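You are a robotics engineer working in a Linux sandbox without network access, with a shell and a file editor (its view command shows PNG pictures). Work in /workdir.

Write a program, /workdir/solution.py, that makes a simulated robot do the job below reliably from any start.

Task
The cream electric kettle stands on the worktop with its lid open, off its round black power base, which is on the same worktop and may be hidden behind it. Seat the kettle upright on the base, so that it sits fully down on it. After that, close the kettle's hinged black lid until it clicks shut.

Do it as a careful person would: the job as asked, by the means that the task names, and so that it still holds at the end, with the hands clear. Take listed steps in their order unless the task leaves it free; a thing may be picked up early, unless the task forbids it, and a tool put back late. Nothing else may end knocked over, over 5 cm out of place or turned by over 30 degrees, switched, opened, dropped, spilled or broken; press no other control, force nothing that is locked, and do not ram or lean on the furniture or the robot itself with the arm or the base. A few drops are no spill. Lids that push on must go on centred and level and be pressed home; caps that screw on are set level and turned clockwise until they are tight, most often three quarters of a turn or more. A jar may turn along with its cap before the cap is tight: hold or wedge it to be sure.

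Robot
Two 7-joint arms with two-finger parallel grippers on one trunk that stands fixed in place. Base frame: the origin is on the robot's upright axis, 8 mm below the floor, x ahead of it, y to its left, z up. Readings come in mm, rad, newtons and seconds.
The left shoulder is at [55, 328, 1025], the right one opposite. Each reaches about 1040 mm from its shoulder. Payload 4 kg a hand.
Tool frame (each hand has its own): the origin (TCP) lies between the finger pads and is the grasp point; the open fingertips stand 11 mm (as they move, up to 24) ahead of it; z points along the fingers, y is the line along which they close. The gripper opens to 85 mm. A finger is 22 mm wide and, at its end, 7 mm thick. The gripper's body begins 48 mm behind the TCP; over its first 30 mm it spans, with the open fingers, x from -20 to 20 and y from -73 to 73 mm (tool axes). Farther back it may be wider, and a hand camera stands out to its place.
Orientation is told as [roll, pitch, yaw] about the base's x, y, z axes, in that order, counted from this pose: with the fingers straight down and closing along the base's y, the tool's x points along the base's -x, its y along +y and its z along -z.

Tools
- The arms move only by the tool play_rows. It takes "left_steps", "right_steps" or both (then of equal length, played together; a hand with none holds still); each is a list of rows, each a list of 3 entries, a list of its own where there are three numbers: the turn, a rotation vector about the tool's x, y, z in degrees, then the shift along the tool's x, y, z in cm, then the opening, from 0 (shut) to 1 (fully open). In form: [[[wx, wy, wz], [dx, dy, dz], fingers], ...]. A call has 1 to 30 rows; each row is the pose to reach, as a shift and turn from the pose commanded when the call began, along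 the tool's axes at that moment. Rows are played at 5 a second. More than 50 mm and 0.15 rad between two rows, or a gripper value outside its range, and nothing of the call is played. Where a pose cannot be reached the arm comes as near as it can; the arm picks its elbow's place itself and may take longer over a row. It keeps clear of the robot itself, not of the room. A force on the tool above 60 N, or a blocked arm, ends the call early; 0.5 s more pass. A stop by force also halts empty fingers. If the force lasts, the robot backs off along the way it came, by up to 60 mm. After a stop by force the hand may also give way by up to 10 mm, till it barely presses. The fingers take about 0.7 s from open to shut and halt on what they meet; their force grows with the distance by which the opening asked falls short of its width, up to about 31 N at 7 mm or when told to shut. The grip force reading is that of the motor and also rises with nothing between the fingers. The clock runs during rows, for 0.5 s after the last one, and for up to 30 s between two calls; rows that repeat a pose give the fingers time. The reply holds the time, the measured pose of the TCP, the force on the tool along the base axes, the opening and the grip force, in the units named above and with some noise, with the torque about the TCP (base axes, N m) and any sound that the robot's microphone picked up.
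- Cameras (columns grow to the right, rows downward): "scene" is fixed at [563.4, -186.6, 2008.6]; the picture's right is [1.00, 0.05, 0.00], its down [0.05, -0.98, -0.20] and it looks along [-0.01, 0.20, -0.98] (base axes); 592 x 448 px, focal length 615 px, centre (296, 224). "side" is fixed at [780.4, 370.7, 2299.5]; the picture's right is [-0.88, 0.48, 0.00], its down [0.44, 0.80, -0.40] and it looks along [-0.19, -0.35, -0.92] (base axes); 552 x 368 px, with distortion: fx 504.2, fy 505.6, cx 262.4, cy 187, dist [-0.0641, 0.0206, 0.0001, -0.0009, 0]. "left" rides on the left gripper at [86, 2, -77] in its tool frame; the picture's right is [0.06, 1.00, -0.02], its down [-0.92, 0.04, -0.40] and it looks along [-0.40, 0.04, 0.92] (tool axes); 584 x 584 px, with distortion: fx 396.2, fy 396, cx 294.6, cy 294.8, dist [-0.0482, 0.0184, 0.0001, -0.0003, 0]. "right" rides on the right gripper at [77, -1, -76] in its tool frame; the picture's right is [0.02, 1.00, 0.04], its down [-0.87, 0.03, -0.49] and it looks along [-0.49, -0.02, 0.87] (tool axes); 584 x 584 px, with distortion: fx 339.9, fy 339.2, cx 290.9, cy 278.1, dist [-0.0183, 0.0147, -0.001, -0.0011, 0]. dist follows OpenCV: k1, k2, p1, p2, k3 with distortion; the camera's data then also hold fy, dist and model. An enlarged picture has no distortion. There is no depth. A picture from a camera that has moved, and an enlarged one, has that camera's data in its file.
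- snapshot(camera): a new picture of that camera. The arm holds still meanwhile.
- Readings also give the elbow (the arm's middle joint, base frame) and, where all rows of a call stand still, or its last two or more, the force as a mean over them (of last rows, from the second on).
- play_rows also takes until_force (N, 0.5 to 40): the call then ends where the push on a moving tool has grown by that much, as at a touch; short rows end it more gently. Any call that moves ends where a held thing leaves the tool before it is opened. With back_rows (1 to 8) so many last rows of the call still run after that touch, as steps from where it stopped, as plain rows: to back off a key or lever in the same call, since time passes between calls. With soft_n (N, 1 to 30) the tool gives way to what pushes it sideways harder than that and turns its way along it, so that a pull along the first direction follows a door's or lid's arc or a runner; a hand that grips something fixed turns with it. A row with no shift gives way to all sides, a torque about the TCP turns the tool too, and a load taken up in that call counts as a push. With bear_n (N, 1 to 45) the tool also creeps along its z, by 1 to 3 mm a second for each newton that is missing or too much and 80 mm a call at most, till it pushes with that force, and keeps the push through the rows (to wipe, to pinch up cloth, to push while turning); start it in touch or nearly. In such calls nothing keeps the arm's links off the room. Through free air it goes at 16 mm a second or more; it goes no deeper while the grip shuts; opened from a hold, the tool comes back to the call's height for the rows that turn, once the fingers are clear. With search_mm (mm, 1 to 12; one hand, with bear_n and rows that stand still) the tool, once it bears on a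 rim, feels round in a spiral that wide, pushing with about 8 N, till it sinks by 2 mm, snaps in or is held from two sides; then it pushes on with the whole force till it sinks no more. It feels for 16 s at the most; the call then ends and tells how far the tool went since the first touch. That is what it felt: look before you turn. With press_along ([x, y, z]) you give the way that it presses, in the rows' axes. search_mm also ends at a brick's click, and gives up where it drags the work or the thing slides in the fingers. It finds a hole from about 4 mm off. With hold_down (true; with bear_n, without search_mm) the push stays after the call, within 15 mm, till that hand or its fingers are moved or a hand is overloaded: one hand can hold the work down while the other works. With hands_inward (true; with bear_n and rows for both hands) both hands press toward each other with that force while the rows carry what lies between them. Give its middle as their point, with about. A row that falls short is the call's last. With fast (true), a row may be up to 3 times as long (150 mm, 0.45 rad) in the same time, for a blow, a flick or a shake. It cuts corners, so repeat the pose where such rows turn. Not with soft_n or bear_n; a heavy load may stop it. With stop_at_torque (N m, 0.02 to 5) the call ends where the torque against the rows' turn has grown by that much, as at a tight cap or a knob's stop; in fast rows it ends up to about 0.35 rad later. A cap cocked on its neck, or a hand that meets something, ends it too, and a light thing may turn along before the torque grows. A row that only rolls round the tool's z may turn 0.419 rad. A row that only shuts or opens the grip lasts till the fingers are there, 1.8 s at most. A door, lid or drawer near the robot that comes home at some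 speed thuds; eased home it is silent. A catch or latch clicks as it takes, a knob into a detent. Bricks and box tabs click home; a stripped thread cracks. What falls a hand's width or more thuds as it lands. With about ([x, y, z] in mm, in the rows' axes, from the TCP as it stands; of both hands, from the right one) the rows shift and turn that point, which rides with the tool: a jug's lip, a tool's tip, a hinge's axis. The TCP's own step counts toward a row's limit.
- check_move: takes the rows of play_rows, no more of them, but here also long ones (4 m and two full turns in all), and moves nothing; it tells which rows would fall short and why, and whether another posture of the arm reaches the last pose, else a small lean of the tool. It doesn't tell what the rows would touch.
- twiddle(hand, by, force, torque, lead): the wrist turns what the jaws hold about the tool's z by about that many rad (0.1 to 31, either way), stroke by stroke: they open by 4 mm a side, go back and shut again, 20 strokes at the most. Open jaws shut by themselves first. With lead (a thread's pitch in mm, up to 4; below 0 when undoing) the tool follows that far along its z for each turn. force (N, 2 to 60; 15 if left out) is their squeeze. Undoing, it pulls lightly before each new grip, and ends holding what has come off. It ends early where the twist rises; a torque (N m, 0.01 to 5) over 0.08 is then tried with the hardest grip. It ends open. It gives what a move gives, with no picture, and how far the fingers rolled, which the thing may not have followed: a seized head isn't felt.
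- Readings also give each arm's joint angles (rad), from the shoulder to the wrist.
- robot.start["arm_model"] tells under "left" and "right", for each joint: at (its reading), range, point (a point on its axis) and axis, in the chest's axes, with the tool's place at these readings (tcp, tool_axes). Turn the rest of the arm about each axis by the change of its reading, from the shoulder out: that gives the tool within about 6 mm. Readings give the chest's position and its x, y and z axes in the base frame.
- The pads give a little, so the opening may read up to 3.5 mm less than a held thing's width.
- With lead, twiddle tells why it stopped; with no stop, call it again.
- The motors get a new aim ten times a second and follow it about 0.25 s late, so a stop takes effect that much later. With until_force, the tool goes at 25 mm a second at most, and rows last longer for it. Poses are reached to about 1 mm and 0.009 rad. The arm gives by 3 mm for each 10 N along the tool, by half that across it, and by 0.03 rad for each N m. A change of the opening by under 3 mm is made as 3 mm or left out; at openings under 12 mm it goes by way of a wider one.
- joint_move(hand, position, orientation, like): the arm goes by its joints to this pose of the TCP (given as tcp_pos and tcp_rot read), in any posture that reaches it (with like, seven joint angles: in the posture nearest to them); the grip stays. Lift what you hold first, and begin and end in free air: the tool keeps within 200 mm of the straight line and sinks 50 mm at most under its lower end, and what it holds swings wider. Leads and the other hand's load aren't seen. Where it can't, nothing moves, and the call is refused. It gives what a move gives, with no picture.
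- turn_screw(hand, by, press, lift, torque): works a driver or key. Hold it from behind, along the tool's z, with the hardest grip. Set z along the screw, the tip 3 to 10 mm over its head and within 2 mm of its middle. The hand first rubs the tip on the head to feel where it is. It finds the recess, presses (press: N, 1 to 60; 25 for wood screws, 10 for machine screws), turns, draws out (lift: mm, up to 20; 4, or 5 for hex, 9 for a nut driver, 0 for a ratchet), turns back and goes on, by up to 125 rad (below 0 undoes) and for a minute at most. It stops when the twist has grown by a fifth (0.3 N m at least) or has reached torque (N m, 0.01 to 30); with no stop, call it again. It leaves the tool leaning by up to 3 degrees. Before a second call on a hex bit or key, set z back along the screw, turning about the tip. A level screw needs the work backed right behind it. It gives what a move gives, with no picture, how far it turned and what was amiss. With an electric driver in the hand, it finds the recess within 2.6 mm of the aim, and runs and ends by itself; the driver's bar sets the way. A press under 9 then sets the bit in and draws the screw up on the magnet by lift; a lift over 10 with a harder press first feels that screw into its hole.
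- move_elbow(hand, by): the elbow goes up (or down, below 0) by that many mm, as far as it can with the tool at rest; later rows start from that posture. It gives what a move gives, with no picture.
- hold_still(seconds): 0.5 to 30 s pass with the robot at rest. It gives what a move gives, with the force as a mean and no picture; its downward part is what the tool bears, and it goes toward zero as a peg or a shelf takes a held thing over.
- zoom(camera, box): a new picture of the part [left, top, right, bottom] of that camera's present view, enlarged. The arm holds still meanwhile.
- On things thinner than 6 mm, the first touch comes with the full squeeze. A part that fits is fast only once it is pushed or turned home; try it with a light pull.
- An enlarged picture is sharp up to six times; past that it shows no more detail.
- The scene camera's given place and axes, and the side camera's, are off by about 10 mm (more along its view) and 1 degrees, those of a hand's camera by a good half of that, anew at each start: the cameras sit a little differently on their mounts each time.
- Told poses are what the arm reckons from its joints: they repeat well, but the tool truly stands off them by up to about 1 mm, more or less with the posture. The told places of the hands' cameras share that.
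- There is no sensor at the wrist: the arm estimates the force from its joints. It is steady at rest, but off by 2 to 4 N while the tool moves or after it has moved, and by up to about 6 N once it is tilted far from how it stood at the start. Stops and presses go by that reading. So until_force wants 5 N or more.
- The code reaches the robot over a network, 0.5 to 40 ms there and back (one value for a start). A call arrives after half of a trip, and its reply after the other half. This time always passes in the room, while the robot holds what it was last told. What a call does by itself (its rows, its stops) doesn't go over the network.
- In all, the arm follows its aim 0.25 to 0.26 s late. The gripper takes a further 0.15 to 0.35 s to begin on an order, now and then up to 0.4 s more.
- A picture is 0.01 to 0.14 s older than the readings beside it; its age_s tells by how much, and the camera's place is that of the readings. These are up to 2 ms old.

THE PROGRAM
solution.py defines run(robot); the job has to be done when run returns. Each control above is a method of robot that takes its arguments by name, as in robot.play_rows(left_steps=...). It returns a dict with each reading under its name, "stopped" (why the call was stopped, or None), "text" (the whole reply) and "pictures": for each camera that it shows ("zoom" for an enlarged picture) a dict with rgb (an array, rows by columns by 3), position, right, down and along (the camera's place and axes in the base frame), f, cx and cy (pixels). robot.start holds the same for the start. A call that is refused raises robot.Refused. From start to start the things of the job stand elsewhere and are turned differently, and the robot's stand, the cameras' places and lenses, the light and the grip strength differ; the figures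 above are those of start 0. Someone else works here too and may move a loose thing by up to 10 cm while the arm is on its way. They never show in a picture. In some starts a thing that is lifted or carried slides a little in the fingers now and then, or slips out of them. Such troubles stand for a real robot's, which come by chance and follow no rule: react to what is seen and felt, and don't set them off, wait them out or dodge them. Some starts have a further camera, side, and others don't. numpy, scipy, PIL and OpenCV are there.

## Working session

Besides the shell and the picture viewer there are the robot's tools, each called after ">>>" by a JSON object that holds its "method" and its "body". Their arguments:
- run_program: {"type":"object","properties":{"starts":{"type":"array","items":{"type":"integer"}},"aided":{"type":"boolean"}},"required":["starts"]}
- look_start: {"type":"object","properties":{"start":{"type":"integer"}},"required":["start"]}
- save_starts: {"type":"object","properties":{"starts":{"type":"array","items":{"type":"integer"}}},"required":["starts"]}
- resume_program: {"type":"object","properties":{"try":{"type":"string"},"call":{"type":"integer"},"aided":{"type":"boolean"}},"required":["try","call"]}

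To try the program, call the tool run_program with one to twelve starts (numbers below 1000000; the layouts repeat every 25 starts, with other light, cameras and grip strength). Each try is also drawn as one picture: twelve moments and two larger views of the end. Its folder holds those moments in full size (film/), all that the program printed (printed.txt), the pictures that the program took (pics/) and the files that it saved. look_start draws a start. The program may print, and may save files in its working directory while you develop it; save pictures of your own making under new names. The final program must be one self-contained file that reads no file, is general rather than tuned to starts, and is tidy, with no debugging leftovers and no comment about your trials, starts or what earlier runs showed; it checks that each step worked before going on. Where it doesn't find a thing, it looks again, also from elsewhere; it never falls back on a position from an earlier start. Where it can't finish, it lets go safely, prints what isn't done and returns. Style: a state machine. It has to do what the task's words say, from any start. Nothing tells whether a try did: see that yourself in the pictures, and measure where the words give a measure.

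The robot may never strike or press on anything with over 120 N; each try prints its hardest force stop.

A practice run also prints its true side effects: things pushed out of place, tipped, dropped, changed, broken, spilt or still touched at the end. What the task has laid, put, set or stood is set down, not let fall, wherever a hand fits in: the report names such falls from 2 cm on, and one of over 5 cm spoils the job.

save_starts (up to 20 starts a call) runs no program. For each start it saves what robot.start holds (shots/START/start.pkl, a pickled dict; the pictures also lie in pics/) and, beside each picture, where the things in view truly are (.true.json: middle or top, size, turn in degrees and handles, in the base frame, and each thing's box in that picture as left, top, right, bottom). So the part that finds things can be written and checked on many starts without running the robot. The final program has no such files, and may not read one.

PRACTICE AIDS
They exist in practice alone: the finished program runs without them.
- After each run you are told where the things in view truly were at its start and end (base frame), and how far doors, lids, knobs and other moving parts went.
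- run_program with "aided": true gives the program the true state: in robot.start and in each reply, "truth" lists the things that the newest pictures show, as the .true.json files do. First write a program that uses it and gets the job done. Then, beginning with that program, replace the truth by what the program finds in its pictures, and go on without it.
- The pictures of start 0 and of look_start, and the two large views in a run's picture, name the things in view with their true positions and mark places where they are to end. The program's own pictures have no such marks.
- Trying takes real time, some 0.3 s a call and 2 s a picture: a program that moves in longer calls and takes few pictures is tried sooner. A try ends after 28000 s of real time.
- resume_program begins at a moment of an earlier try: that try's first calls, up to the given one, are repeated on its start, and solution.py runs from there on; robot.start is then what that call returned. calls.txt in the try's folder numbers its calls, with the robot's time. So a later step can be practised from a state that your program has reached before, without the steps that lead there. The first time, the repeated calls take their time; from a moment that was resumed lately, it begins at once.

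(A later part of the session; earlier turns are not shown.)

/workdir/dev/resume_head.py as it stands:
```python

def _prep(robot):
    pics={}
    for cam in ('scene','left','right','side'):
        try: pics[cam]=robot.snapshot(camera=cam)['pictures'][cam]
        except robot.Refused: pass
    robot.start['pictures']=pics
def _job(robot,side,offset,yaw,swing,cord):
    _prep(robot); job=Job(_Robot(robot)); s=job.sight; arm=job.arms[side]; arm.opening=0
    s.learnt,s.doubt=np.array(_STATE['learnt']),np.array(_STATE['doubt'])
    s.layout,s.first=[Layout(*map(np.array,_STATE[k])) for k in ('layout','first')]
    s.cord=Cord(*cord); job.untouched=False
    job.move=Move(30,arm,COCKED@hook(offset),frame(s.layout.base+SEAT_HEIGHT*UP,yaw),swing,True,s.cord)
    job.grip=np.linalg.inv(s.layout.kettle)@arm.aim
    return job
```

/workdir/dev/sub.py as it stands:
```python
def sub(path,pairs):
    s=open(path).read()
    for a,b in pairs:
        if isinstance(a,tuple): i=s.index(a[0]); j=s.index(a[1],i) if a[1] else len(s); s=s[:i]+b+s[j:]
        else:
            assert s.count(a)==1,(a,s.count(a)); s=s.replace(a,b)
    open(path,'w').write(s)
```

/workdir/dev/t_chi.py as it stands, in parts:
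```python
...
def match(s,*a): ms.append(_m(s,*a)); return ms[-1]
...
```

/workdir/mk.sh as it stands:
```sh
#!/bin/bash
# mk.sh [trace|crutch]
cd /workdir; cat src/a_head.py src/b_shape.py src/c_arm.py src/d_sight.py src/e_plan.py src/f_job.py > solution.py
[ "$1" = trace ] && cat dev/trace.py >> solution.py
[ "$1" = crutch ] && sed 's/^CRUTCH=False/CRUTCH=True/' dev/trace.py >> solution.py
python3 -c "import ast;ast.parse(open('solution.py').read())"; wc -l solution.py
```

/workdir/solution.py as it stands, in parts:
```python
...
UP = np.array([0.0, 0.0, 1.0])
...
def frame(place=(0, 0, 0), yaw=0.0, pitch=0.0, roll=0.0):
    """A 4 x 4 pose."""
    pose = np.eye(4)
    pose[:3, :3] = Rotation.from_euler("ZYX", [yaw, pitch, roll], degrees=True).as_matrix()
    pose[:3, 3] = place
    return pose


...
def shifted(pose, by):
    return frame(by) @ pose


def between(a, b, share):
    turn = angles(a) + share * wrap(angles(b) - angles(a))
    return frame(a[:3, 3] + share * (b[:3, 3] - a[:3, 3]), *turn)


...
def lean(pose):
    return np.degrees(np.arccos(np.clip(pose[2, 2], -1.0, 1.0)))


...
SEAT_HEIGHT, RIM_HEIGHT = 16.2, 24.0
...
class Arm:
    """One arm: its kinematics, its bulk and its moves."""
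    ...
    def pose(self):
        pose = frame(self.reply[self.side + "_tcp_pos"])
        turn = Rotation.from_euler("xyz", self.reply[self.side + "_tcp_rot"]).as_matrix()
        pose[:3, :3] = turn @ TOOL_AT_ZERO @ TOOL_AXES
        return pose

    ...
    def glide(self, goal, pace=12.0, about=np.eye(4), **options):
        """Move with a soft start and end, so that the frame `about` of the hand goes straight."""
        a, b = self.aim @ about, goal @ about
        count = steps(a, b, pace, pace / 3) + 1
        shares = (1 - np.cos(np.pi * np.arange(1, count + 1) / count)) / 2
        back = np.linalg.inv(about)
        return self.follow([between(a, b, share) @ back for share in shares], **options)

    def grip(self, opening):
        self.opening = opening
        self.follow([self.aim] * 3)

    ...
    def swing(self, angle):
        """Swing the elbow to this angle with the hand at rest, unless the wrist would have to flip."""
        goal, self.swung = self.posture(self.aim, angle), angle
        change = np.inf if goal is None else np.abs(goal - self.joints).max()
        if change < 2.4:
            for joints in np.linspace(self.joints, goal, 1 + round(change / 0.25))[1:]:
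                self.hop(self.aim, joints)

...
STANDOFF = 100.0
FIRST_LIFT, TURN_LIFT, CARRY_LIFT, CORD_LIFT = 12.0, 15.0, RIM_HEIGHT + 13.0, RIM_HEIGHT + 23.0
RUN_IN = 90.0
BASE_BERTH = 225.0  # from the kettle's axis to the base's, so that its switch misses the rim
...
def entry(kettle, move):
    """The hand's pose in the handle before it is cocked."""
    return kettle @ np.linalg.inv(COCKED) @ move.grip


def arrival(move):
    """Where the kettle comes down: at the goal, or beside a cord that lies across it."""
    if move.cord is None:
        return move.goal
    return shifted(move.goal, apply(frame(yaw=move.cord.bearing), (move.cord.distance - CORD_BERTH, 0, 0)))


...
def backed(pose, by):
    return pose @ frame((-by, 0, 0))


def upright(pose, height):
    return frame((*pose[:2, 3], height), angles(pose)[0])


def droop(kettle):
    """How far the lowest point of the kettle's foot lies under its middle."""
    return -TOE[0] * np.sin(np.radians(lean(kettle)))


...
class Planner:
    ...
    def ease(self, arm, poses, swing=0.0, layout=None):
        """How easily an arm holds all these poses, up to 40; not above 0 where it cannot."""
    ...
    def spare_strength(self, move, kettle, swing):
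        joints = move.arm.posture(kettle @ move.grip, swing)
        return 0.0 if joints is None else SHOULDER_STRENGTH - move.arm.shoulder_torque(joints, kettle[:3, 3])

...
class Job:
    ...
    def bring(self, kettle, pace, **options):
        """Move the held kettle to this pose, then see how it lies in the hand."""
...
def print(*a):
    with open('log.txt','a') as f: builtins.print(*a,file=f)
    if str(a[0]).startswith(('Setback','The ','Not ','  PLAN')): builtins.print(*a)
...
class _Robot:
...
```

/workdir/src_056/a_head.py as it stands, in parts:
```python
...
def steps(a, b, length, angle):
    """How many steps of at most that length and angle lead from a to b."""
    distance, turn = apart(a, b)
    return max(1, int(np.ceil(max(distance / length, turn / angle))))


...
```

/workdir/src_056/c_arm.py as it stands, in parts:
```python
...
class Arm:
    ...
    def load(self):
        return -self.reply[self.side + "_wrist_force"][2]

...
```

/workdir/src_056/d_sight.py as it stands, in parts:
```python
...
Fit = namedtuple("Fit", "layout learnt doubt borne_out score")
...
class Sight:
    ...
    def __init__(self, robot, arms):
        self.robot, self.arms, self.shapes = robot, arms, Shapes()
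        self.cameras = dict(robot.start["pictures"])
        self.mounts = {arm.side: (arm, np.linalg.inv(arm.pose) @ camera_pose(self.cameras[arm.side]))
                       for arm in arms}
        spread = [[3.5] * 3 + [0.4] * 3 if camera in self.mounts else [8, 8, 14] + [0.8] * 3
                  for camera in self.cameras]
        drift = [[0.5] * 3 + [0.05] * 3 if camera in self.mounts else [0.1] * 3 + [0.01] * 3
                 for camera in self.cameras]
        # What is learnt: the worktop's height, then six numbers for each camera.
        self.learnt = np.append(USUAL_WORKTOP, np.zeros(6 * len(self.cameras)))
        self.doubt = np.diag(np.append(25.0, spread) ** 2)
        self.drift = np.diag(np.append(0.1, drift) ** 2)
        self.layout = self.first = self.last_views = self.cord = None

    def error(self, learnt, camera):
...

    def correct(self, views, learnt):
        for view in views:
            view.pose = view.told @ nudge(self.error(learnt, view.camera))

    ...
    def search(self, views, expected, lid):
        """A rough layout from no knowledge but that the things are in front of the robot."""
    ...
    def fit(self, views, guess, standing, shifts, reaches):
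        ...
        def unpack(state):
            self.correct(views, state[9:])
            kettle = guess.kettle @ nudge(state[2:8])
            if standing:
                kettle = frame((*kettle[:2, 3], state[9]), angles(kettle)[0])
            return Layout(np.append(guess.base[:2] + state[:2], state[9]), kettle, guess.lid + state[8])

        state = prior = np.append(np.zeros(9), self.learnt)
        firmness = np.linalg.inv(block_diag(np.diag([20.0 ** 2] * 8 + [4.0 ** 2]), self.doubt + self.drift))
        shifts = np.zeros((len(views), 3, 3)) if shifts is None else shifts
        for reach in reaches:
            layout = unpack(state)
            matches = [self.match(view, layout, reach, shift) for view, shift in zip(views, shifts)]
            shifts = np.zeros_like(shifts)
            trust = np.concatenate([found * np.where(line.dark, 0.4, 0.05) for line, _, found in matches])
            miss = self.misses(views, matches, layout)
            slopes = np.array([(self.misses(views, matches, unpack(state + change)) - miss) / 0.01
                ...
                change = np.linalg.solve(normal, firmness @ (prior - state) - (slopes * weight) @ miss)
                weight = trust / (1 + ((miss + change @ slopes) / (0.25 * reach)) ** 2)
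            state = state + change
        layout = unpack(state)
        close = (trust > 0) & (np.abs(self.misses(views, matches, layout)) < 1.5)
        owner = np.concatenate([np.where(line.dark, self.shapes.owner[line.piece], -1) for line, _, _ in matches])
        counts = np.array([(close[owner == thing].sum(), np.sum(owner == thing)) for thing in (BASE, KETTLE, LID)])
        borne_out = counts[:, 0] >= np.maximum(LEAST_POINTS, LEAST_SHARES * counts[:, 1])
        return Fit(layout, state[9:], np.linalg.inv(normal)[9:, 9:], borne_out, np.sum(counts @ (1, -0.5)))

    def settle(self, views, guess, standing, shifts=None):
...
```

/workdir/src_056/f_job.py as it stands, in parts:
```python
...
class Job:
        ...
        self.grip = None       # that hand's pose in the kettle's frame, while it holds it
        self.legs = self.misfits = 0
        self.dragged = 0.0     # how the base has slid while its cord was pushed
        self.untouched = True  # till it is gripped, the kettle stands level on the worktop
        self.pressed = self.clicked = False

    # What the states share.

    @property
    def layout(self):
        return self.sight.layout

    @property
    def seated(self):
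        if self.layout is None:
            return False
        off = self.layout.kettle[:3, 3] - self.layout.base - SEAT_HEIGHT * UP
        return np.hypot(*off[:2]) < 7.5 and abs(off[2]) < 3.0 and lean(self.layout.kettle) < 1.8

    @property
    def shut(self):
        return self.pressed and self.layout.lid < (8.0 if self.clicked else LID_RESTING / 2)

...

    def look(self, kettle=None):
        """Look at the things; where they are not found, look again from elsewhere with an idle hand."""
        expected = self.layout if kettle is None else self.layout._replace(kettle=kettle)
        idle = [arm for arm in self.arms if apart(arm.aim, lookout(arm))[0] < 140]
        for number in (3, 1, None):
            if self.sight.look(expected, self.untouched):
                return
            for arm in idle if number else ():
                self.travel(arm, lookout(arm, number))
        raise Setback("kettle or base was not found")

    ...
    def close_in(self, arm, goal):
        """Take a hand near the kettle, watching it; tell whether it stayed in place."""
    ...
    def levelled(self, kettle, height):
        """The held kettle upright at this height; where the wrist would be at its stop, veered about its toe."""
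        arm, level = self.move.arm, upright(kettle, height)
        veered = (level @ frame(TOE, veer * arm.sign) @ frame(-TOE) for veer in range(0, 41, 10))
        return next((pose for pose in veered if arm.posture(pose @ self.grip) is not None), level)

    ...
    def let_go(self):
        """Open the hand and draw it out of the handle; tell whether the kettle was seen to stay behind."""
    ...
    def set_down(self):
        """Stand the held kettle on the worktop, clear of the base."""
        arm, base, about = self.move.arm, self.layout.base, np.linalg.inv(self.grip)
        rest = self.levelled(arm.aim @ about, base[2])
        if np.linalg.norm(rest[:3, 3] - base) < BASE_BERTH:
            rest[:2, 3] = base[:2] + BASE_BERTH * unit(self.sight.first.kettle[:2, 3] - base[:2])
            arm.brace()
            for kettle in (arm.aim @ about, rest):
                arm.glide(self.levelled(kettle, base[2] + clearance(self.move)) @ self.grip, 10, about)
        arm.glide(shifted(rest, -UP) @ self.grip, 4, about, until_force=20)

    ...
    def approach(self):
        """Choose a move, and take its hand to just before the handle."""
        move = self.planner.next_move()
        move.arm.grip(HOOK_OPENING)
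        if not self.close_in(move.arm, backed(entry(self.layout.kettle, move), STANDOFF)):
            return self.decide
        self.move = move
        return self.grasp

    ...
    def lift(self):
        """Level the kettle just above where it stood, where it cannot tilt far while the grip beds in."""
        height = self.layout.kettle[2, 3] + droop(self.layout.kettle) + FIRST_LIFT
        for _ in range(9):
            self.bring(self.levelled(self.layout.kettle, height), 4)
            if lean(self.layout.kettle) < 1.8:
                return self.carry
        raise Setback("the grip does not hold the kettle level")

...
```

View /workdir/pics/m.png

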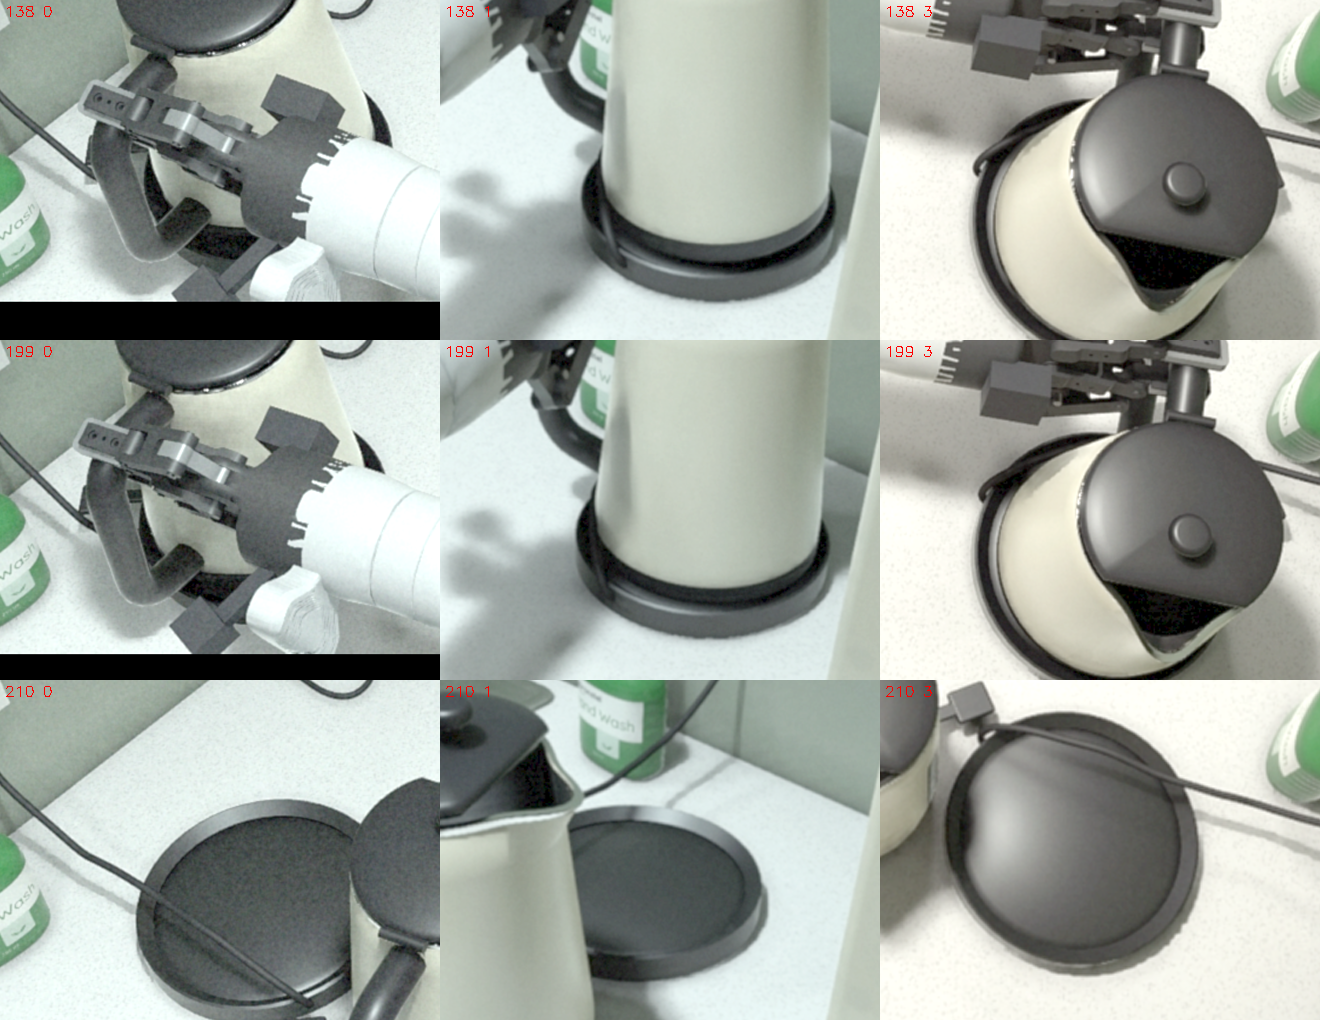

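```bash
cd /workdir && export OMP_NUM_THREADS=1 && diff -q solution.py dev/solution_056.py; ./mk.sh trace && cat >> solution.py <<'E'

def run(robot):
    R=_Robot(robot); arm=Arm(R,'left'); arm.opening=0
    def T(tag):
        out=''
        for cam in ('right',):
            L=robot.snapshot(camera=cam)
            for x in L['truth']:
                if x['name'] in('kettle','kettle base'): out+=' %s %s tilt %s yaw %s foot %s;'%(x['name'],x.get('centre') or x.get('top'),x.get('tilt'),x['yaw'],x.get('foot_top_z'))
        print('The',tag,out,'F',arm.reply['left_wrist_force'],arm.pose[:3,3])
    T('start')
    for i in range(2):
        arm.glide(shifted(arm.aim,-3*UP),3,until_force=20); T('down')
    arm.glide(shifted(arm.aim,6*UP),3); T('up')
    arm.grip(39); T('open')
    robot.hold_still(seconds=5); T('wait')
E
```

```text
1392 solution.py
```

>>> {"method": "resume_program", "body": {"try": "056_start664513", "call": 151, "aided": true}}

```text
start 664513: the program ran to its end; ended at 225 s after 11 calls; force stops 0; side effects: none; picture: runs/058_start664513/film.png
truly, at the start (base frame, mm): kettle middle [651.0, 84.0, 1017.0], turned 1.0 degrees; kettle base top [891.0, 67.0, 936.0], turned -172.0 degrees; kettle lid middle [673.0, 85.0, 1176.0], turned to 82.0 degrees (shut 0.0, open 82.0); towel warmer door middle [694.0, -361.0, 1118.0], turned to 0.0 degrees (shut 0.0, open 110.0); sponge middle [523.0, 265.0, 936.0]; dish cloth middle [850.0, -354.0, 1260.0], its own corners [[710.0, -224.0, 1261.0], [719.0, -484.0, 1261.0], [981.0, -479.0, 1260.0], [973.0, -219.0, 1262.0]], 100% lying open; top right counter drawer middle [713.0, -387.0, 797.0], slid to 0.0 (shut 0.0, open 475.0); kettle switch middle [677.0, -12.0, 941.0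], turned to -0.0 degrees (shut 0.0, open 14.0)
truly, at the end (base frame, mm): kettle middle [887.0, 106.0, 1033.0], turned 105.0 degrees; kettle base top [891.0, 76.0, 936.0], turned -179.0 degrees; kettle lid middle [894.0, 79.0, 1137.0], turned to 2.9 degrees (shut 0.0, open 82.0); kettle base cord middle [909.0, 148.0, 971.0]; soap dispenser pump middle [988.0, 261.0, 1081.0], slid to -0.0 (shut 0.0, open 13.0); kettle switch middle [974.0, 154.0, 957.0], turned to 0.0 degrees (shut 0.0, open 14.0); kettle base plug middle [1059.0, 188.0, 1069.0], turned -87.0 degrees; soap dispenser middle [987.0, 251.0, 990.0], turned -95.0 degrees; kettle base middle [891.0, 76.0, 931.0], turned 91.0 degrees; towel warmer plug middle [1070.0, -62.0, 1069.0], turned -87.0 degrees; towel warmer door middle [694.0, -361.0, 1118.0], turned to 0.0 degrees (shut 0.0, open 110.0); towel warmer cord middle [1016.0, -90.0, 948.0]; sponge middle [523.0, 265.0, 936.0]; tap lever middle [972.0, 570.0, 991.0], turned to 0.0 degrees (shut 0.0, open 40.0); dish cloth middle [850.0, -354.0, 1260.0], its own corners [[710.0, -224.0, 1261.0], [719.0, -484.0, 1261.0], [981.0, -479.0, 1260.0], [973.0, -219.0, 1262.0]], 100% lying open
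truly, parts that move: kettle lid turns from 0 (shut) to 82 (open) degrees: 82 at the start, 2.9 to 82 on the way, 2.9 at the end; towel warmer door turns from 0 (shut) to 110 (open) degrees: 0 at the start, 0 to 0 on the way, 0 at the end; top right counter drawer slides from 0 (shut) to 475 (open) mm: 0 at the start, 0 to 0 on the way, 0 at the end; kettle switch turns from 0 (shut) to 14 (open) degrees: -0 at the start, -0 to -0 on the way, 0 at the end; soap dispenser pump slides from 0 (shut) to 13 (open) mm: -0 at the start, -0 to -0 on the way, -0 at the end; tap lever turns from 0 (shut) to 40 (open) degrees: 0 at the start, 0 to 0 on the way, 0 at the end
```

```bash
cd /workdir && ls runs | tail -4; cat runs/058_start664513/log.txt | cut -c1-260; ls runs/057* | head; cat runs/057*/log.txt 2>/dev/null | cut -c1-220 | head -20; diff -r src src_056 && echo "src same as 056"
```

```text
056_start783652
056_start936922
056_start940933
058_start664513
The start  kettle [886.0, 107.0, 1034.0] tilt 0 yaw 105.0 foot [935.0, 1133.0]; kettle base [891.0, 76.0, 936.0] tilt None yaw -179.0 foot None; kettle base [891.0, 76.0, 931.0] tilt 0 yaw 91.0 foot [919.0, 943.0]; F [-3.3, 1.6, 10.0] [ 864.   172.5 1112.4]
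    play left 213.9 [864.0, 172.7, 1112.3] F [-4.2, 1.7, 12.6] w 28.1 34.1 [ 0.9  1.   1.   1.4 -1.2 -0.4 -1.6]    
The down  kettle [887.0, 107.0, 1034.0] tilt 1 yaw 105.0 foot [935.0, 1133.0]; kettle base [891.0, 76.0, 936.0] tilt None yaw -179.0 foot None; kettle base [891.0, 76.0, 931.0] tilt 0 yaw 91.0 foot [919.0, 943.0]; F [-4.2, 1.7, 12.6] [ 864.   172.7 1112.3]
    play left 214.8 [863.9, 173.0, 1112.2] F [-4.3, 1.1, 16.3] w 28.1 33.5 [ 0.9  1.   1.   1.4 -1.2 -0.4 -1.6]    
The down  kettle [887.0, 107.0, 1034.0] tilt 1 yaw 105.0 foot [934.0, 1134.0]; kettle base [891.0, 76.0, 936.0] tilt None yaw -179.0 foot None; kettle base [891.0, 76.0, 931.0] tilt 0 yaw 91.0 foot [919.0, 943.0]; F [-4.3, 1.1, 16.3] [ 863.9  173.  1112.2]
    play left 216.0 [864.2, 172.6, 1112.7] F [-4.0, 0.5, 11.5] w 28.1 33.9 [ 0.9  1.   1.   1.4 -1.2 -0.4 -1.6]    
The up  kettle [887.0, 107.0, 1034.0] tilt 1 yaw 105.0 foot [935.0, 1133.0]; kettle base [891.0, 76.0, 936.0] tilt None yaw -179.0 foot None; kettle base [891.0, 76.0, 931.0] tilt 0 yaw 91.0 foot [919.0, 943.0]; F [-4.0, 0.5, 11.5] [ 864.2  172.6 1112.7]
    play left 219.1 [863.8, 173.2, 1110.3] F [-0.6, 0.2, 2.5] w 39.2 0.1 [ 0.9  1.   1.   1.4 -1.2 -0.4 -1.6]    
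The open  kettle [887.0, 106.0, 1033.0] tilt 0 yaw 105.0 foot [935.0, 1131.0]; kettle base [891.0, 76.0, 936.0] tilt None yaw -179.0 foot None; kettle base [891.0, 76.0, 931.0] tilt 0 yaw 91.0 foot [919.0, 943.0]; F [-0.6, 0.2, 2.5] [ 863.8  173.2 1110.3]
The wait  kettle [887.0, 106.0, 1033.0] tilt 0 yaw 105.0 foot [935.0, 1131.0]; kettle base [891.0, 76.0, 936.0] tilt None yaw -179.0 foot None; kettle base [891.0, 76.0, 931.0] tilt 0 yaw 91.0 foot [919.0, 943.0]; F [-0.6, 0.2, 2.5] [ 863.8  173.2 1110.3]
src same as 056ls: cannot access 'runs/057*': No such file or directory
```

```bash
cd /workdir && python3 - <<'E'
import glob,re,numpy as np
np.set_printoptions(precision=1,suppress=True,linewidth=200)
rel=[];low=[]
for f in sorted(glob.glob('runs/0[2-5]*/log.txt')):
    st='';F=None
    for l in open(f):
        if re.match(r'^[A-Z_]+$',l.strip()): st=l.strip()
        m=re.search(r' F \[([^]]*)\]',l)
        if m: F=float(m.group(1).split(',')[2])
        m=re.search(r'look (\d+) True.*lean ([0-9.]+)/(\d+) .*off \[([^]]*)\]',l)
        if not m: continue
        o=np.array(m.group(4).split(),float); r=(np.hypot(*o[:2]),o[2]-16.2,float(m.group(2)),int(m.group(3)),F)
        if r[0]>30: continue
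        if st in('RELEASE','TIP_LID','PRESS_LID','FINISH'): rel.append((r,f,m.group(1)))
        if st=='LOWER': low.append((r,f,m.group(1)))
R=np.array([r for r,_,_ in rel],float); print(len(R),'released; true tilt counts',np.unique(R[:,3],return_counts=True))
print(np.percentile(R[R[:,3]==0][:,:3],[0,1,50,95,99,100],axis=0).T)
for r,f,n in rel:
    if r[3]>0: print('  rel',np.array(r),f[5:-8],n)
print(len(low),'lowered')
for r,f,n in low:
    if r[1]>2 or r[0]>6 or r[2]>1.5: print('  low',np.array(r),f[5:-8],n)
E
```

```text
180 released; true tilt counts (array([0., 1.]), array([167,  13]))
[[ 0.2  0.2  3.1  5.7  5.8  5.8]
 [-1.  -0.8  0.1  0.8  1.1  1.4]
 [ 0.   0.   0.1  0.3  0.3  0.4]]
  rel [ 6.2  2.   0.7  1.  -0.3] 047_start608238 30
  rel [ 6.2  2.   0.7  1.  -0.7] 047_start608238 31
  rel [ 6.6  1.6  0.7  1.  -0.7] 047_start608238 32
  rel [ 6.5  1.6  0.7  1.  -0.7] 047_start608238 33
  rel [ 6.5  1.5  0.6  1.  -0.7] 047_start608238 34
  rel [ 6.1  1.4  0.6  1.  -1.9] 047_start608238 35
  rel [ 6.3  1.4  0.7  1.  -1.9] 047_start608238 36
  rel [ 6.6  1.9  0.4  1.  -1.9] 047_start63 49
  rel [ 6.7  1.7  0.4  1.  -0.6] 047_start63 50
  rel [ 6.2  1.7  0.3  1.  -0.6] 047_start63 51
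  rel [ 6.5  1.3  0.4  1.  -0.6] 047_start63 52
  rel [ 6.7  1.4  0.5  1.  -2.4] 047_start63 53
  rel [ 7.1  1.3  0.7  1.  -2.4] 047_start63 54
30 lowered
  low [ 8.2  2.9  1.7  2.  -5.2] 035_start15 8
  low [11.8  1.8  1.9  2.  -4.5] 035_start15 9
  low [11.9  4.4  4.1  4.  -3.9] 035_start15 10
  low [11.7  3.5  3.8  4.  -3.3] 035_start15 11
  low [11.6  4.4  3.8  4.  -1.7] 035_start15 12
  low [3.  2.1 1.1 1.  0.1] 042_start608238 16
  low [ 5.1  4.3  2.6  3.  -3.9] 046_start608238 29
  low [ 3.  3.  1.  1. -4.] 046_start63 28
  low [ 4.9  2.2  1.6  2.  -7.6] 047_start163 27
  low [ 4.3  3.5  2.7  3.  -4.5] 047_start608238 28
  low [ 6.7  1.5  0.8  1.  -0.3] 047_start608238 29
  low [ 6.1  3.9  2.2  2.  -9.3] 047_start63 47
  low [ 4.4  2.1  1.3  1.  -4.5] 054_start458388 73
  low [ 1.4  2.4  0.5  0.  -4.7] 055_start458388 12
```

```bash
cd /workdir && cat dev/t_replay.py | cut -c1-240; echo ---; cat dev/t_rsum.py | cut -c1-240; for d in runs/0[2-5]*; do n=$(ls $d/look*.pkl 2>/dev/null | wc -l); [ $n -gt 12 ] && [ -f $d/start.pkl ] && grep -q "ERR" $d/log.txt && echo -n "${d#runs/}:$n "; done
```

```text
# t_replay.py SRC OUT runs...
import sys
exec(open('/workdir/dev/off.py').read().replace('/workdir/src/','/workdir/%s/'%sys.argv[1]))
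_match,_fit=Sight.match,Sight.fit
def match(s,*a):
    m=_match(s,*a); s.ms.append(m); return m
def fit(s,views,*a):
    s.ms=[]; f=_fit(s,views,*a); M=s.ms[-len(views):]
    close=np.concatenate([m[2] for m in M])&(abs(s.misses(views,M,f.layout))<1.5); o=np.concatenate([np.where(m[0].dark,s.shapes.owner[m[0].piece],-1) for m in M])
    s.q[id(f.layout)]=(f.layout,[(int(close[o==k].sum()),int((o==k).sum())) for k in range(3)]); return f
Sight.match,Sight.fit=match,fit
out=[]
for run in sys.argv[3:]:
    skip=('side',) if run.endswith('-') else (); S,files=open_run(run.rstrip('-'))
    for i,f in enumerate(files):
        d=pickle.load(open(f,'rb')); k=iter(range(len(d['rec']))); S.q={}
        S.views=lambda region: mkviews(S,d,min(next(k,9),len(d['rec'])-1),skip)
        E=d['expected'] and S.layout and Layout(*d['expected'])._replace(base=S.layout.base)
        t=time.process_time(); ok=S.look(E,d['standing'])
        out.append((run,i,ok,S.q[id(S.layout)][1] if ok else None,S.layout and tuple(S.layout),d['truth'],time.process_time()-t))
pickle.dump(out,open('/tmp/%s.pkl'%sys.argv[2],'wb'))
---
import sys,pickle,numpy as np
np.set_printoptions(precision=2,suppress=True,linewidth=200)
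for n in sys.argv[1:]:
    R=pickle.load(open('/tmp/%s.pkl'%n,'rb')); print(n,len(R),'failed',[r[:2] for r in R if not r[2]],'median s',np.median([r[6] for r in R]),'searches',sum(r[6]>4 for r in R))
    G=[r for r in R if r[2] and r[1]>1]; q=np.array([r[3] for r in G]); sh=q[...,0]/q[...,1]
    for k in range(3): print('  shares',np.sort(sh[:,k])[:8],np.median(sh[:,k]).round(3))
    G=[r for r in G if r[5]]
    e=np.array([r[4][0]-r[5][0] for r in G]); run=np.array([r[0] for r in G])
    for x in set(run): e[run==x]-=np.median(e[run==x],0)
    d=np.hypot(e[:,0],e[:,1]); print('  base',[(G[i][0][4:],G[i][1],round(float(d[i]),1)) for i in np.argsort(-d)[:6]])
    d=np.array([r[4][2]-r[5][2] for r in G]); print('  lid',[(G[i][0][4:],G[i][1],round(float(d[i]),1)) for i in np.argsort(-abs(d))[:6]])
021_start15:29 021_start17:34 021_start18:22 036_start13:26 036_start15:33 036_start17:26 039_start102:24 042_start608238:26 046_start13:36 046_start38:36 046_start608238:60 046_start63:37 047_start113:35 047_start138:38 047_start163:36 047_start608238:37 047_start63:57 047_start88:37 048_start115:34 048_start15:33 048_start17:26 049_start15:52 050_start15:36 051_start15:38 054_start102:27 054_start18:26 054_start3:36 054_start458388:81 054_start608238:31 054_start772748:23 
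```

```bash
cd /workdir && export OMP_NUM_THREADS=1 && grep -n "def steps" -A4 src/a_head.py && python3 - <<'E'
exec(open('dev/sub.py').read())
sub('src/d_sight.py',[
('''        drift = [[0.5] * 3 + [0.05] * 3 if camera in self.mounts else [0.1] * 3 + [0.01] * 3
                 for camera in self.cameras]
''',''),
('''        self.drift = np.diag(np.append(0.1, drift) ** 2)
        self.layout = self.first = self.last_views = self.cord = None
''','''        self.layout = self.first = self.cord = None
        self.last_views = []
'''),
('''    def correct(self, views, learnt):''','''    def drift(self, views):
        """The doubt added since the last look: a camera that has moved errs a little differently."""
        still = [view.camera for view, last in itertools.product(views, self.last_views)
                 if steps(view.told, last.told, 1.0, 0.2) == 1]
        spread = [np.repeat((0.1, 0.01) if camera in still else (0.5, 0.05), 3) for camera in self.cameras]
        return np.diag(np.append(0.1, spread) ** 2)

    def correct(self, views, learnt):'''),
("self.doubt + self.drift))","self.doubt + self.drift(views)))"),
('''        return Fit(layout, state[9:], np.linalg.inv(normal)[9:, 9:], borne_out, np.sum(counts @ (1, -0.5)))
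''','''        score = np.sum(counts @ (1, -0.5)) - (state - prior) @ firmness @ (state - prior)
        return Fit(layout, state[9:], np.linalg.inv(normal)[9:, 9:], borne_out, score)
'''),
])
E
cat > dev/t_rel.py <<'E'
import sys,pickle,numpy as np
np.set_printoptions(precision=1,suppress=True,linewidth=200)
for n in sys.argv[1:]:
    R=pickle.load(open('/tmp/%s.pkl'%n,'rb')); print(n,len(R),'failed',[r[:2] for r in R if not r[2]])
    for run in dict.fromkeys(r[0] for r in R):
        G=[r for r in R if r[0]==run and r[2] and r[5] and r[4][1][2,2]>np.cos(np.radians(.6)) and np.linalg.norm(r[4][1][:2,3]-r[4][0][:2])<60]
        if not G: continue
        e=np.array([(r[4][1][:3,3]-r[4][0])-(r[5][1][:3,3]-r[5][0]) for r in G]); b=np.array([r[4][0]-r[5][0] for r in G])
        print('   %-18s n%2d z med %4.1f min %4.1f max %4.1f  base max %.1f'%(run,len(G),np.median(e[:,2]),e[:,2].min(),e[:,2].max(),np.hypot(b[:,0],b[:,1]).max()))
E
RUNS="054_start102 054_start18 054_start3 054_start608238 054_start608238- 054_start772748 047_start113 047_start138 047_start163 047_start88- 048_start17 046_start38-"
(python3 dev/t_replay.py src_056 v0 $RUNS & python3 dev/t_replay.py src v1 $RUNS; wait); python3 dev/t_rel.py v0 v1
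```

```text
67:def steps(a, b, length, angle):
68-    """How many steps of at most that length and angle lead from a to b."""
69-    distance, turn = apart(a, b)
70-    return max(1, int(np.ceil(max(distance / length, turn / angle))))
71-
v0 382 failed []
   054_start102       n12 z med -0.4 min -0.7 max -0.0  base max 1.2
   054_start18        n12 z med -0.4 min -0.7 max  1.4  base max 1.2
   054_start3         n12 z med -0.0 min -0.6 max  0.5  base max 0.6
   054_start608238    n10 z med  0.7 min -0.1 max  1.0  base max 1.1
   054_start608238-   n10 z med  0.6 min -0.2 max  1.0  base max 1.1
   054_start772748    n11 z med -0.7 min -1.7 max  0.1  base max 1.5
   047_start113       n10 z med  0.2 min -0.8 max  0.9  base max 1.1
   047_start138       n 9 z med -0.0 min -0.4 max  0.7  base max 0.3
   047_start163       n 9 z med  0.1 min -0.5 max  0.4  base max 0.5
   047_start88-       n10 z med -0.3 min -0.9 max  1.0  base max 0.7
   048_start17        n 9 z med -1.0 min -1.4 max -0.2  base max 1.0
   046_start38-       n11 z med  0.2 min -0.8 max  1.0  base max 1.0
v1 382 failed []
   054_start102       n12 z med -0.3 min -0.8 max  0.0  base max 1.1
   054_start18        n12 z med -0.4 min -0.7 max  0.9  base max 1.1
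   054_start3         n12 z med  0.1 min -0.3 max  0.5  base max 0.6
   054_start608238    n10 z med  0.8 min -0.1 max  1.2  base max 1.3
   054_start608238-   n10 z med  0.7 min -0.4 max  1.1  base max 1.2
   054_start772748    n11 z med -0.7 min -1.5 max  0.1  base max 1.4
   047_start113       n10 z med  0.2 min -0.5 max  0.8  base max 1.0
   047_start138       n 9 z med  0.1 min -0.2 max  0.7  base max 0.3
   047_start163       n 9 z med  0.2 min -0.4 max  0.4  base max 0.6
   047_start88-       n10 z med  0.2 min -0.3 max  0.9  base max 0.7
   048_start17        n 9 z med -1.0 min -1.3 max -0.2  base max 1.2
   046_start38-       n11 z med  0.4 min  0.1 max  1.0  base max 0.7
```

```bash
cd /workdir && export OMP_NUM_THREADS=1 && (python3 dev/t_clean.py 056_start664513 ../shots/664513 200 > /tmp/a.txt 2>&1 & python3 dev/t_clean2.py 056_start739228 ../shots/739228 228 > /tmp/b.txt 2>&1; wait); for f in a b; do grep -v "^ " /tmp/$f.txt | sed -E 's/ +/ /g' | cut -c1-150 | tail -n 18 | awk -v f=$f 'f=="a" && (NR<=8||NR>16) || f=="b" && NR>10'; done
```

```text
113 4 True 4 [[(129, 159), (239, 336), (114, 160)]] base [892.5 67.3 918. ] ket [918.5 20.4 965.7] [105.1 0.4 0. ] lid 3
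118 4 True 4 [[(102, 130), (252, 336), (109, 158)]] base [892.5 67.1 918. ] ket [917.6 21.9 943.7] [104.9 2.7 -0.8] lid 3
123 4 True 4 [[(85, 118), (269, 342), (114, 160)]] base [892.6 67.4 918. ] ket [910.2 35.2 944.3] [105.3 3.4 -1. ] lid 3
128 4 True 4 [[(89, 131), (273, 338), (118, 157)]] base [893. 68.2 918. ] ket [902.7 48.7 944.5] [104.8 3.4 -0.9] lid 3
133 4 True 4 [[(141, 177), (281, 319), (116, 158)]] base [893.6 71.2 917.9] ket [897.8 61.6 943.4] [105.4 3.5 -1.1] lid 3
138 4 True 4 [[(149, 180), (272, 313), (114, 158)]] base [893.3 77.6 917.8] ket [895. 71.8 943. ] [104.9 3.6 -1.2] lid 3
143 4 True 4 [[(151, 180), (292, 318), (115, 158)]] base [893.2 78.9 917.8] ket [894.2 75.7 936.9] [104.5 0.7 -0.3] lid 3
148 4 True 4 [[(148, 176), (288, 318), (113, 160)]] base [893.2 78.9 917.7] ket [894.4 75.7 936.9] [104.8 0.5 -0.1] lid 3
194 4 True 4 [[(154, 181), (285, 309), (116, 159)]] base [892.9 82.3 917.7] ket [894.5 79.8 937.8] [105. 1.1 -0.2] lid 3
199 4 True 4 [[(144, 174), (285, 314), (115, 159)]] base [893.2 82.2 917.6] ket [894.6 79.7 936.9] [105.1 0.3 -0.2] lid 3
186 3 True 4 [[(98, 116), (201, 206), (95, 113)]] base [ 978.4 -108.8 900. ] ket [ 977.2 -107.6 917.6] [122.8 -0.4 -0.1] lid 3
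193 3 True 4 [[(118, 153), (399, 409), (104, 123)]] base [ 978.3 -108.8 900. ] ket [ 978.4 -110.8 916.9] [123. 0.1 0. ] lid 3
203 3 True 4 [[(143, 168), (372, 381), (131, 158)]] base [ 977.9 -108.5 900. ] ket [ 978.4 -110.9 916.6] [123. 0.2 0. ] lid 3
207 3 True 4 [[(139, 171), (371, 381), (125, 147)]] base [ 977.8 -108.2 900.2] ket [ 978.5 -110.7 916.6] [123. 0.2 0. ] lid 3
211 3 True 4 [[(119, 146), (308, 319), (127, 146)]] base [ 977.6 -108. 900.1] ket [ 978.4 -110.7 916.2] [123. 0.2 0. ] lid 3
215 3 True 4 [[(113, 142), (272, 278), (61, 81)]] base [ 977.5 -108. 900.1] ket [ 978.4 -110.7 916.3] [123. 0.2 0. ] lid 3
222 3 True 4 [[(111, 141), (271, 278), (64, 78)]] base [ 977.5 -107.8 900.2] ket [ 978.3 -110.6 916.3] [123. 0.1 0. ] lid 0
227 3 True 4 [[(126, 151), (280, 284), (111, 124)]] base [ 977.4 -107.9 900.2] ket [ 978.3 -110.5 916.4] [123. 0.1 0. ] lid 0
```

```bash
cd /workdir && export OMP_NUM_THREADS=1 && python3 - <<'E'
exec(open('dev/sub.py').read())
sub('src/f_job.py',[
('''    @property
    def seated(self):
        if self.layout is None:
            return False
        off = self.layout.kettle[:3, 3] - self.layout.base - SEAT_HEIGHT * UP
        return np.hypot(*off[:2]) < 7.5 and abs(off[2]) < 3.0 and lean(self.layout.kettle) < 1.8
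''','''    @property
    def seated(self):
        """Whatever holds up a kettle that stands within the rim makes it lean."""
        return self.layout is not None and self.sunk(6.5) and lean(self.layout.kettle) < 1.4
'''),
('''    def look(self, kettle=None):''','''    def sunk(self, slack):
        """Whether the kettle's foot is within the base's rim, and nowhere further than that from the seat."""
        off = self.layout.kettle[:3, 3] - self.layout.base - SEAT_HEIGHT * UP
        return np.hypot(*off[:2]) < 1.6 * slack and abs(off[2]) + droop(self.layout.kettle) < slack

    def look(self, kettle=None):'''),
('''            off = self.layout.kettle[:3, 3] - self.layout.base - SEAT_HEIGHT * UP
            if not self.move.onto_base or self.seated or (np.hypot(*off[:2]) < 6.0 and off[2] < 3.0):
''','''            if not self.move.onto_base or self.sunk(5.0):
'''),
('''        """Stand the held kettle on the worktop, clear of the base."""
        arm, base, about = self.move.arm, self.layout.base, np.linalg.inv(self.grip)
        rest = self.levelled(arm.aim @ about, base[2])
        if np.linalg.norm(rest[:3, 3] - base) < BASE_BERTH:
''','''        """Stand the held kettle on the worktop, clear of the base; it leaves a cord by the way it came."""
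        arm, base, about = self.move.arm, self.layout.base, np.linalg.inv(self.grip)
        rest = self.levelled(arm.aim @ about, base[2])
        distance = np.linalg.norm(rest[:3, 3] - base)
        if distance < BASE_BERTH:
            detour = [arrival(self.move)] if self.move.cord and distance < RUN_IN / 2 else []
'''),
('''            for kettle in (arm.aim @ about, rest):''','''            for kettle in (arm.aim @ about, *detour, rest):'''),
('''        if not self.close_in(move.arm, backed(entry(self.layout.kettle, move), STANDOFF)):''',
 '''        if not self.close_in(move.arm, backed(entry(self.layout.kettle, move), STANDOFF)) or self.seated:'''),
('''        height = self.layout.kettle[2, 3] + droop(self.layout.kettle) + FIRST_LIFT
''','''        move, height = self.move, self.layout.kettle[2, 3] + droop(self.layout.kettle) + FIRST_LIFT
        too_far = self.planner.spare_strength(move, self.layout.kettle, 0) < 0
        if too_far and self.planner.ease(move.arm, [move.arm.aim], move.swing) > 0:
            move.arm.swing(move.swing)
'''),
])
E
cp dev/t_clean.py dev/t_clean3.py; cat >> dev/t_clean3.py <<'E'
l=lambda L:[np.asarray(x).tolist() for x in L]
open('/workdir/dev/state_clean.py','w').write('\n_STATE= '+repr(dict(learnt=S.learnt.tolist(),doubt=S.doubt.tolist(),layout=l(S.layout),first=l(S.first)))+'\n')
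E
python3 dev/t_clean3.py 056_start664513 ../shots/664513 200 | tail -1 | cut -c1-170
./mk.sh trace && cat dev/state_clean.py dev/resume_head.py >> solution.py && cat >> solution.py <<'E'

def run(robot):
    job=_job(robot,0,94,105,45,(120,36,0.53)); job.legs=1; job.move.arm.swung=45
    job.set_down(); job.let_go()
    print('The end',job.layout.base,job.layout.kettle[:3,3])
E
```

```text
199 4 True 4 [[(144, 174), (285, 314), (115, 159)]] base [893.2  82.2 917.6] ket [894.6  79.7 936.9] [105.1   0.3  -0.2] lid 3
1405 solution.py
```

>>> {"method": "resume_program", "body": {"try": "056_start664513", "call": 202, "aided": true}}

```text
start 664513: the program ran to its end; ended at 288 s after 24 calls; force stops 0; side effects: none; picture: runs/059_start664513/film.png
truly, at the start (base frame, mm): kettle middle [651.0, 84.0, 1017.0], turned 1.0 degrees; kettle base top [891.0, 67.0, 936.0], turned -172.0 degrees; kettle lid middle [673.0, 85.0, 1176.0], turned to 82.0 degrees (shut 0.0, open 82.0); towel warmer door middle [694.0, -361.0, 1118.0], turned to 0.0 degrees (shut 0.0, open 110.0); sponge middle [523.0, 265.0, 936.0]; dish cloth middle [850.0, -354.0, 1260.0], its own corners [[710.0, -224.0, 1261.0], [719.0, -484.0, 1261.0], [981.0, -479.0, 1260.0], [973.0, -219.0, 1262.0]], 100% lying open; top right counter drawer middle [713.0, -387.0, 797.0], slid to 0.0 (shut 0.0, open 475.0); kettle switch middle [677.0, -12.0, 941.0], turned to -0.0 degrees (shut 0.0, open 14.0)
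truly, at the end (base frame, mm): kettle middle [663.0, 117.0, 1017.0], turned 105.0 degrees; kettle base top [855.0, 104.0, 936.0], turned 158.0 degrees; kettle lid middle [669.0, 89.0, 1121.0], turned to 2.9 degrees (shut 0.0, open 82.0); sponge middle [523.0, 265.0, 936.0]; kettle switch middle [750.0, 164.0, 941.0], turned to 0.0 degrees (shut 0.0, open 14.0); towel warmer door middle [694.0, -361.0, 1118.0], turned to 0.0 degrees (shut 0.0, open 110.0); kettle base middle [855.0, 104.0, 931.0], turned 68.0 degrees; kettle base cord middle [901.0, 166.0, 977.0]; dish cloth middle [850.0, -354.0, 1260.0], its own corners [[710.0, -224.0, 1261.0], [719.0, -484.0, 1261.0], [981.0, -479.0, 1260.0], [973.0, -219.0, 1262.0]], 100% lying open
truly, parts that move: kettle lid turns from 0 (shut) to 82 (open) degrees: 82 at the start, 2.9 to 82 on the way, 2.9 at the end; towel warmer door turns from 0 (shut) to 110 (open) degrees: 0 at the start, 0 to 0 on the way, 0 at the end; top right counter drawer slides from 0 (shut) to 475 (open) mm: 0 at the start, 0 to 0 on the way, 0 at the end; kettle switch turns from 0 (shut) to 14 (open) degrees: -0 at the start, -0 to -0 on the way, 0 at the end; soap dispenser pump slides from 0 (shut) to 13 (open) mm: -0 at the start, -0 to -0 on the way, -0 at the end; tap lever turns from 0 (shut) to 40 (open) degrees: 0 at the start, 0 to 0 on the way, 0 at the end
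The end [858.4  99.7 917.9] [673.3  81.6 919.3]
```

```bash
cd /workdir && cut -c1-230 runs/059_start664513/log.txt; ./mk.sh trace && cat dev/state_clean.py dev/resume_head.py >> solution.py && cat >> solution.py <<'E'

def run(robot):
    job=_job(robot,0,94,105,45,(120,36,0.53)); job.legs=1; arm=job.move.arm; arm.swung=45
    h=job.layout.base[2]+CORD_LIFT
    job.bring(upright(job.layout.kettle,h),10)
    a=upright(arrival(job.move),h); b=frame((668,84,h),105)
    for k in (0,.2,.35,.5,.65,.8,1):
        job.bring(between(a,b,k),10)
E
```

```text
    play left 244.7 [865.1, 175.8, 1132.4] F [1.4, -0.4, -7.4] w 28.1 33.5 [ 0.9  1.   0.9  1.4 -1.3 -0.4 -1.4]    
    play left 246.4 [889.9, 132.9, 1131.8] F [-0.5, 1.5, -6.2] w 27.7 34.2 [ 0.9  1.   0.9  1.2 -1.7 -0.4 -1. ]    
    play left 253.1 [639.5, 182.7, 1134.7] F [1.1, -0.6, -6.3] w 27.4 33.9 [ 1.4  0.6  1.1  2.1 -1.1 -0.7 -1.7]    
    play left 256.4 [639.1, 184.1, 1095.4] F [0.6, 1.0, 1.2] w 27.7 34.0 [ 1.4  0.7  1.   2.1 -1.  -0.7 -1.9] stopped in row 13 (left hand): the force on the tool changed by as much as was asked; the commanded pose now lies on the
    play left 258.4 [639.2, 184.0, 1095.6] F [-0.6, -0.6, 3.3] w 38.9 0.1 [ 1.4  0.7  1.   2.1 -1.  -0.7 -1.9]    
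    play left 260.7 [641.8, 171.0, 1100.1] F [1.4, -0.4, 2.3] w 38.9 0.2 [ 1.4  0.8  1.1  2.1 -1.2 -0.7 -1.5]    
    play left 262.2 [641.8, 171.1, 1100.0] F [1.3, -0.4, 2.2] w 50.0 0.2 [ 1.4  0.8  1.1  2.1 -1.2 -0.7 -1.5]    
    play left 267.0 [548.1, 138.1, 1101.7] F [0.5, 2.7, 1.4] w 50.0 0.0 [ 1.7  0.7  1.   2.2 -1.4 -0.8 -1.3]    
  look 0 True x2 [(304, 364), (603, 780), (156, 170)] 15.3s ERR base [ 3.4 -4.3 -1.1] ket [ 2.1 -4.9  0.3] yaw -0.8 lean 0.2/0 lid 3.2/2.9 byaw 68.0 [855. 104.] off [-185.2  -18.1    1.4]
The end [858.4  99.7 917.9] [673.3  81.6 919.3]
1405 solution.py
```

>>> {"method": "resume_program", "body": {"try": "056_start664513", "call": 202, "aided": true}}

```text
start 664513: the program ran to its end; ended at 265 s after 45 calls; force stops 0; side effects: kettle is still touched; picture: runs/060_start664513/film.png
truly, at the start (base frame, mm): kettle middle [651.0, 84.0, 1017.0], turned 1.0 degrees; kettle base top [891.0, 67.0, 936.0], turned -172.0 degrees; kettle lid middle [673.0, 85.0, 1176.0], turned to 82.0 degrees (shut 0.0, open 82.0); towel warmer door middle [694.0, -361.0, 1118.0], turned to 0.0 degrees (shut 0.0, open 110.0); sponge middle [523.0, 265.0, 936.0]; dish cloth middle [850.0, -354.0, 1260.0], its own corners [[710.0, -224.0, 1261.0], [719.0, -484.0, 1261.0], [981.0, -479.0, 1260.0], [973.0, -219.0, 1262.0]], 100% lying open; top right counter drawer middle [713.0, -387.0, 797.0], slid to 0.0 (shut 0.0, open 475.0); kettle switch middle [677.0, -12.0, 941.0], turned to -0.0 degrees (shut 0.0, open 14.0)
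truly, at the end (base frame, mm): kettle middle [660.0, 118.0, 1062.0], turned 105.0 degrees; kettle base top [873.0, 91.0, 936.0], turned 172.0 degrees; kettle lid middle [667.0, 91.0, 1165.0], turned to 2.9 degrees (shut 0.0, open 82.0); kettle switch middle [746.0, 167.0, 986.0], turned to 0.0 degrees (shut 0.0, open 14.0); sponge middle [523.0, 265.0, 936.0]; kettle base cord middle [906.0, 153.0, 977.0]; towel warmer door middle [694.0, -361.0, 1118.0], turned to 0.0 degrees (shut 0.0, open 110.0); kettle base middle [873.0, 91.0, 931.0], turned 82.0 degrees; soap dispenser pump middle [988.0, 261.0, 1081.0], slid to -0.0 (shut 0.0, open 13.0); soap dispenser middle [987.0, 251.0, 990.0], turned -95.0 degrees; kettle base plug middle [1059.0, 188.0, 1069.0], turned -87.0 degrees; dish cloth middle [850.0, -354.0, 1260.0], its own corners [[710.0, -224.0, 1261.0], [719.0, -484.0, 1261.0], [981.0, -479.0, 1260.0], [973.0, -219.0, 1262.0]], 100% lying open
truly, parts that move: kettle lid turns from 0 (shut) to 82 (open) degrees: 82 at the start, 2.9 to 82 on the way, 2.9 at the end; towel warmer door turns from 0 (shut) to 110 (open) degrees: 0 at the start, 0 to 0 on the way, 0 at the end; top right counter drawer slides from 0 (shut) to 475 (open) mm: 0 at the start, 0 to 0 on the way, 0 at the end; kettle switch turns from 0 (shut) to 14 (open) degrees: -0 at the start, -0 to -0 on the way, 0 at the end; soap dispenser pump slides from 0 (shut) to 13 (open) mm: -0 at the start, -0 to -0 on the way, -0 at the end; tap lever turns from 0 (shut) to 40 (open) degrees: 0 at the start, 0 to 0 on the way, 0 at the end
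```

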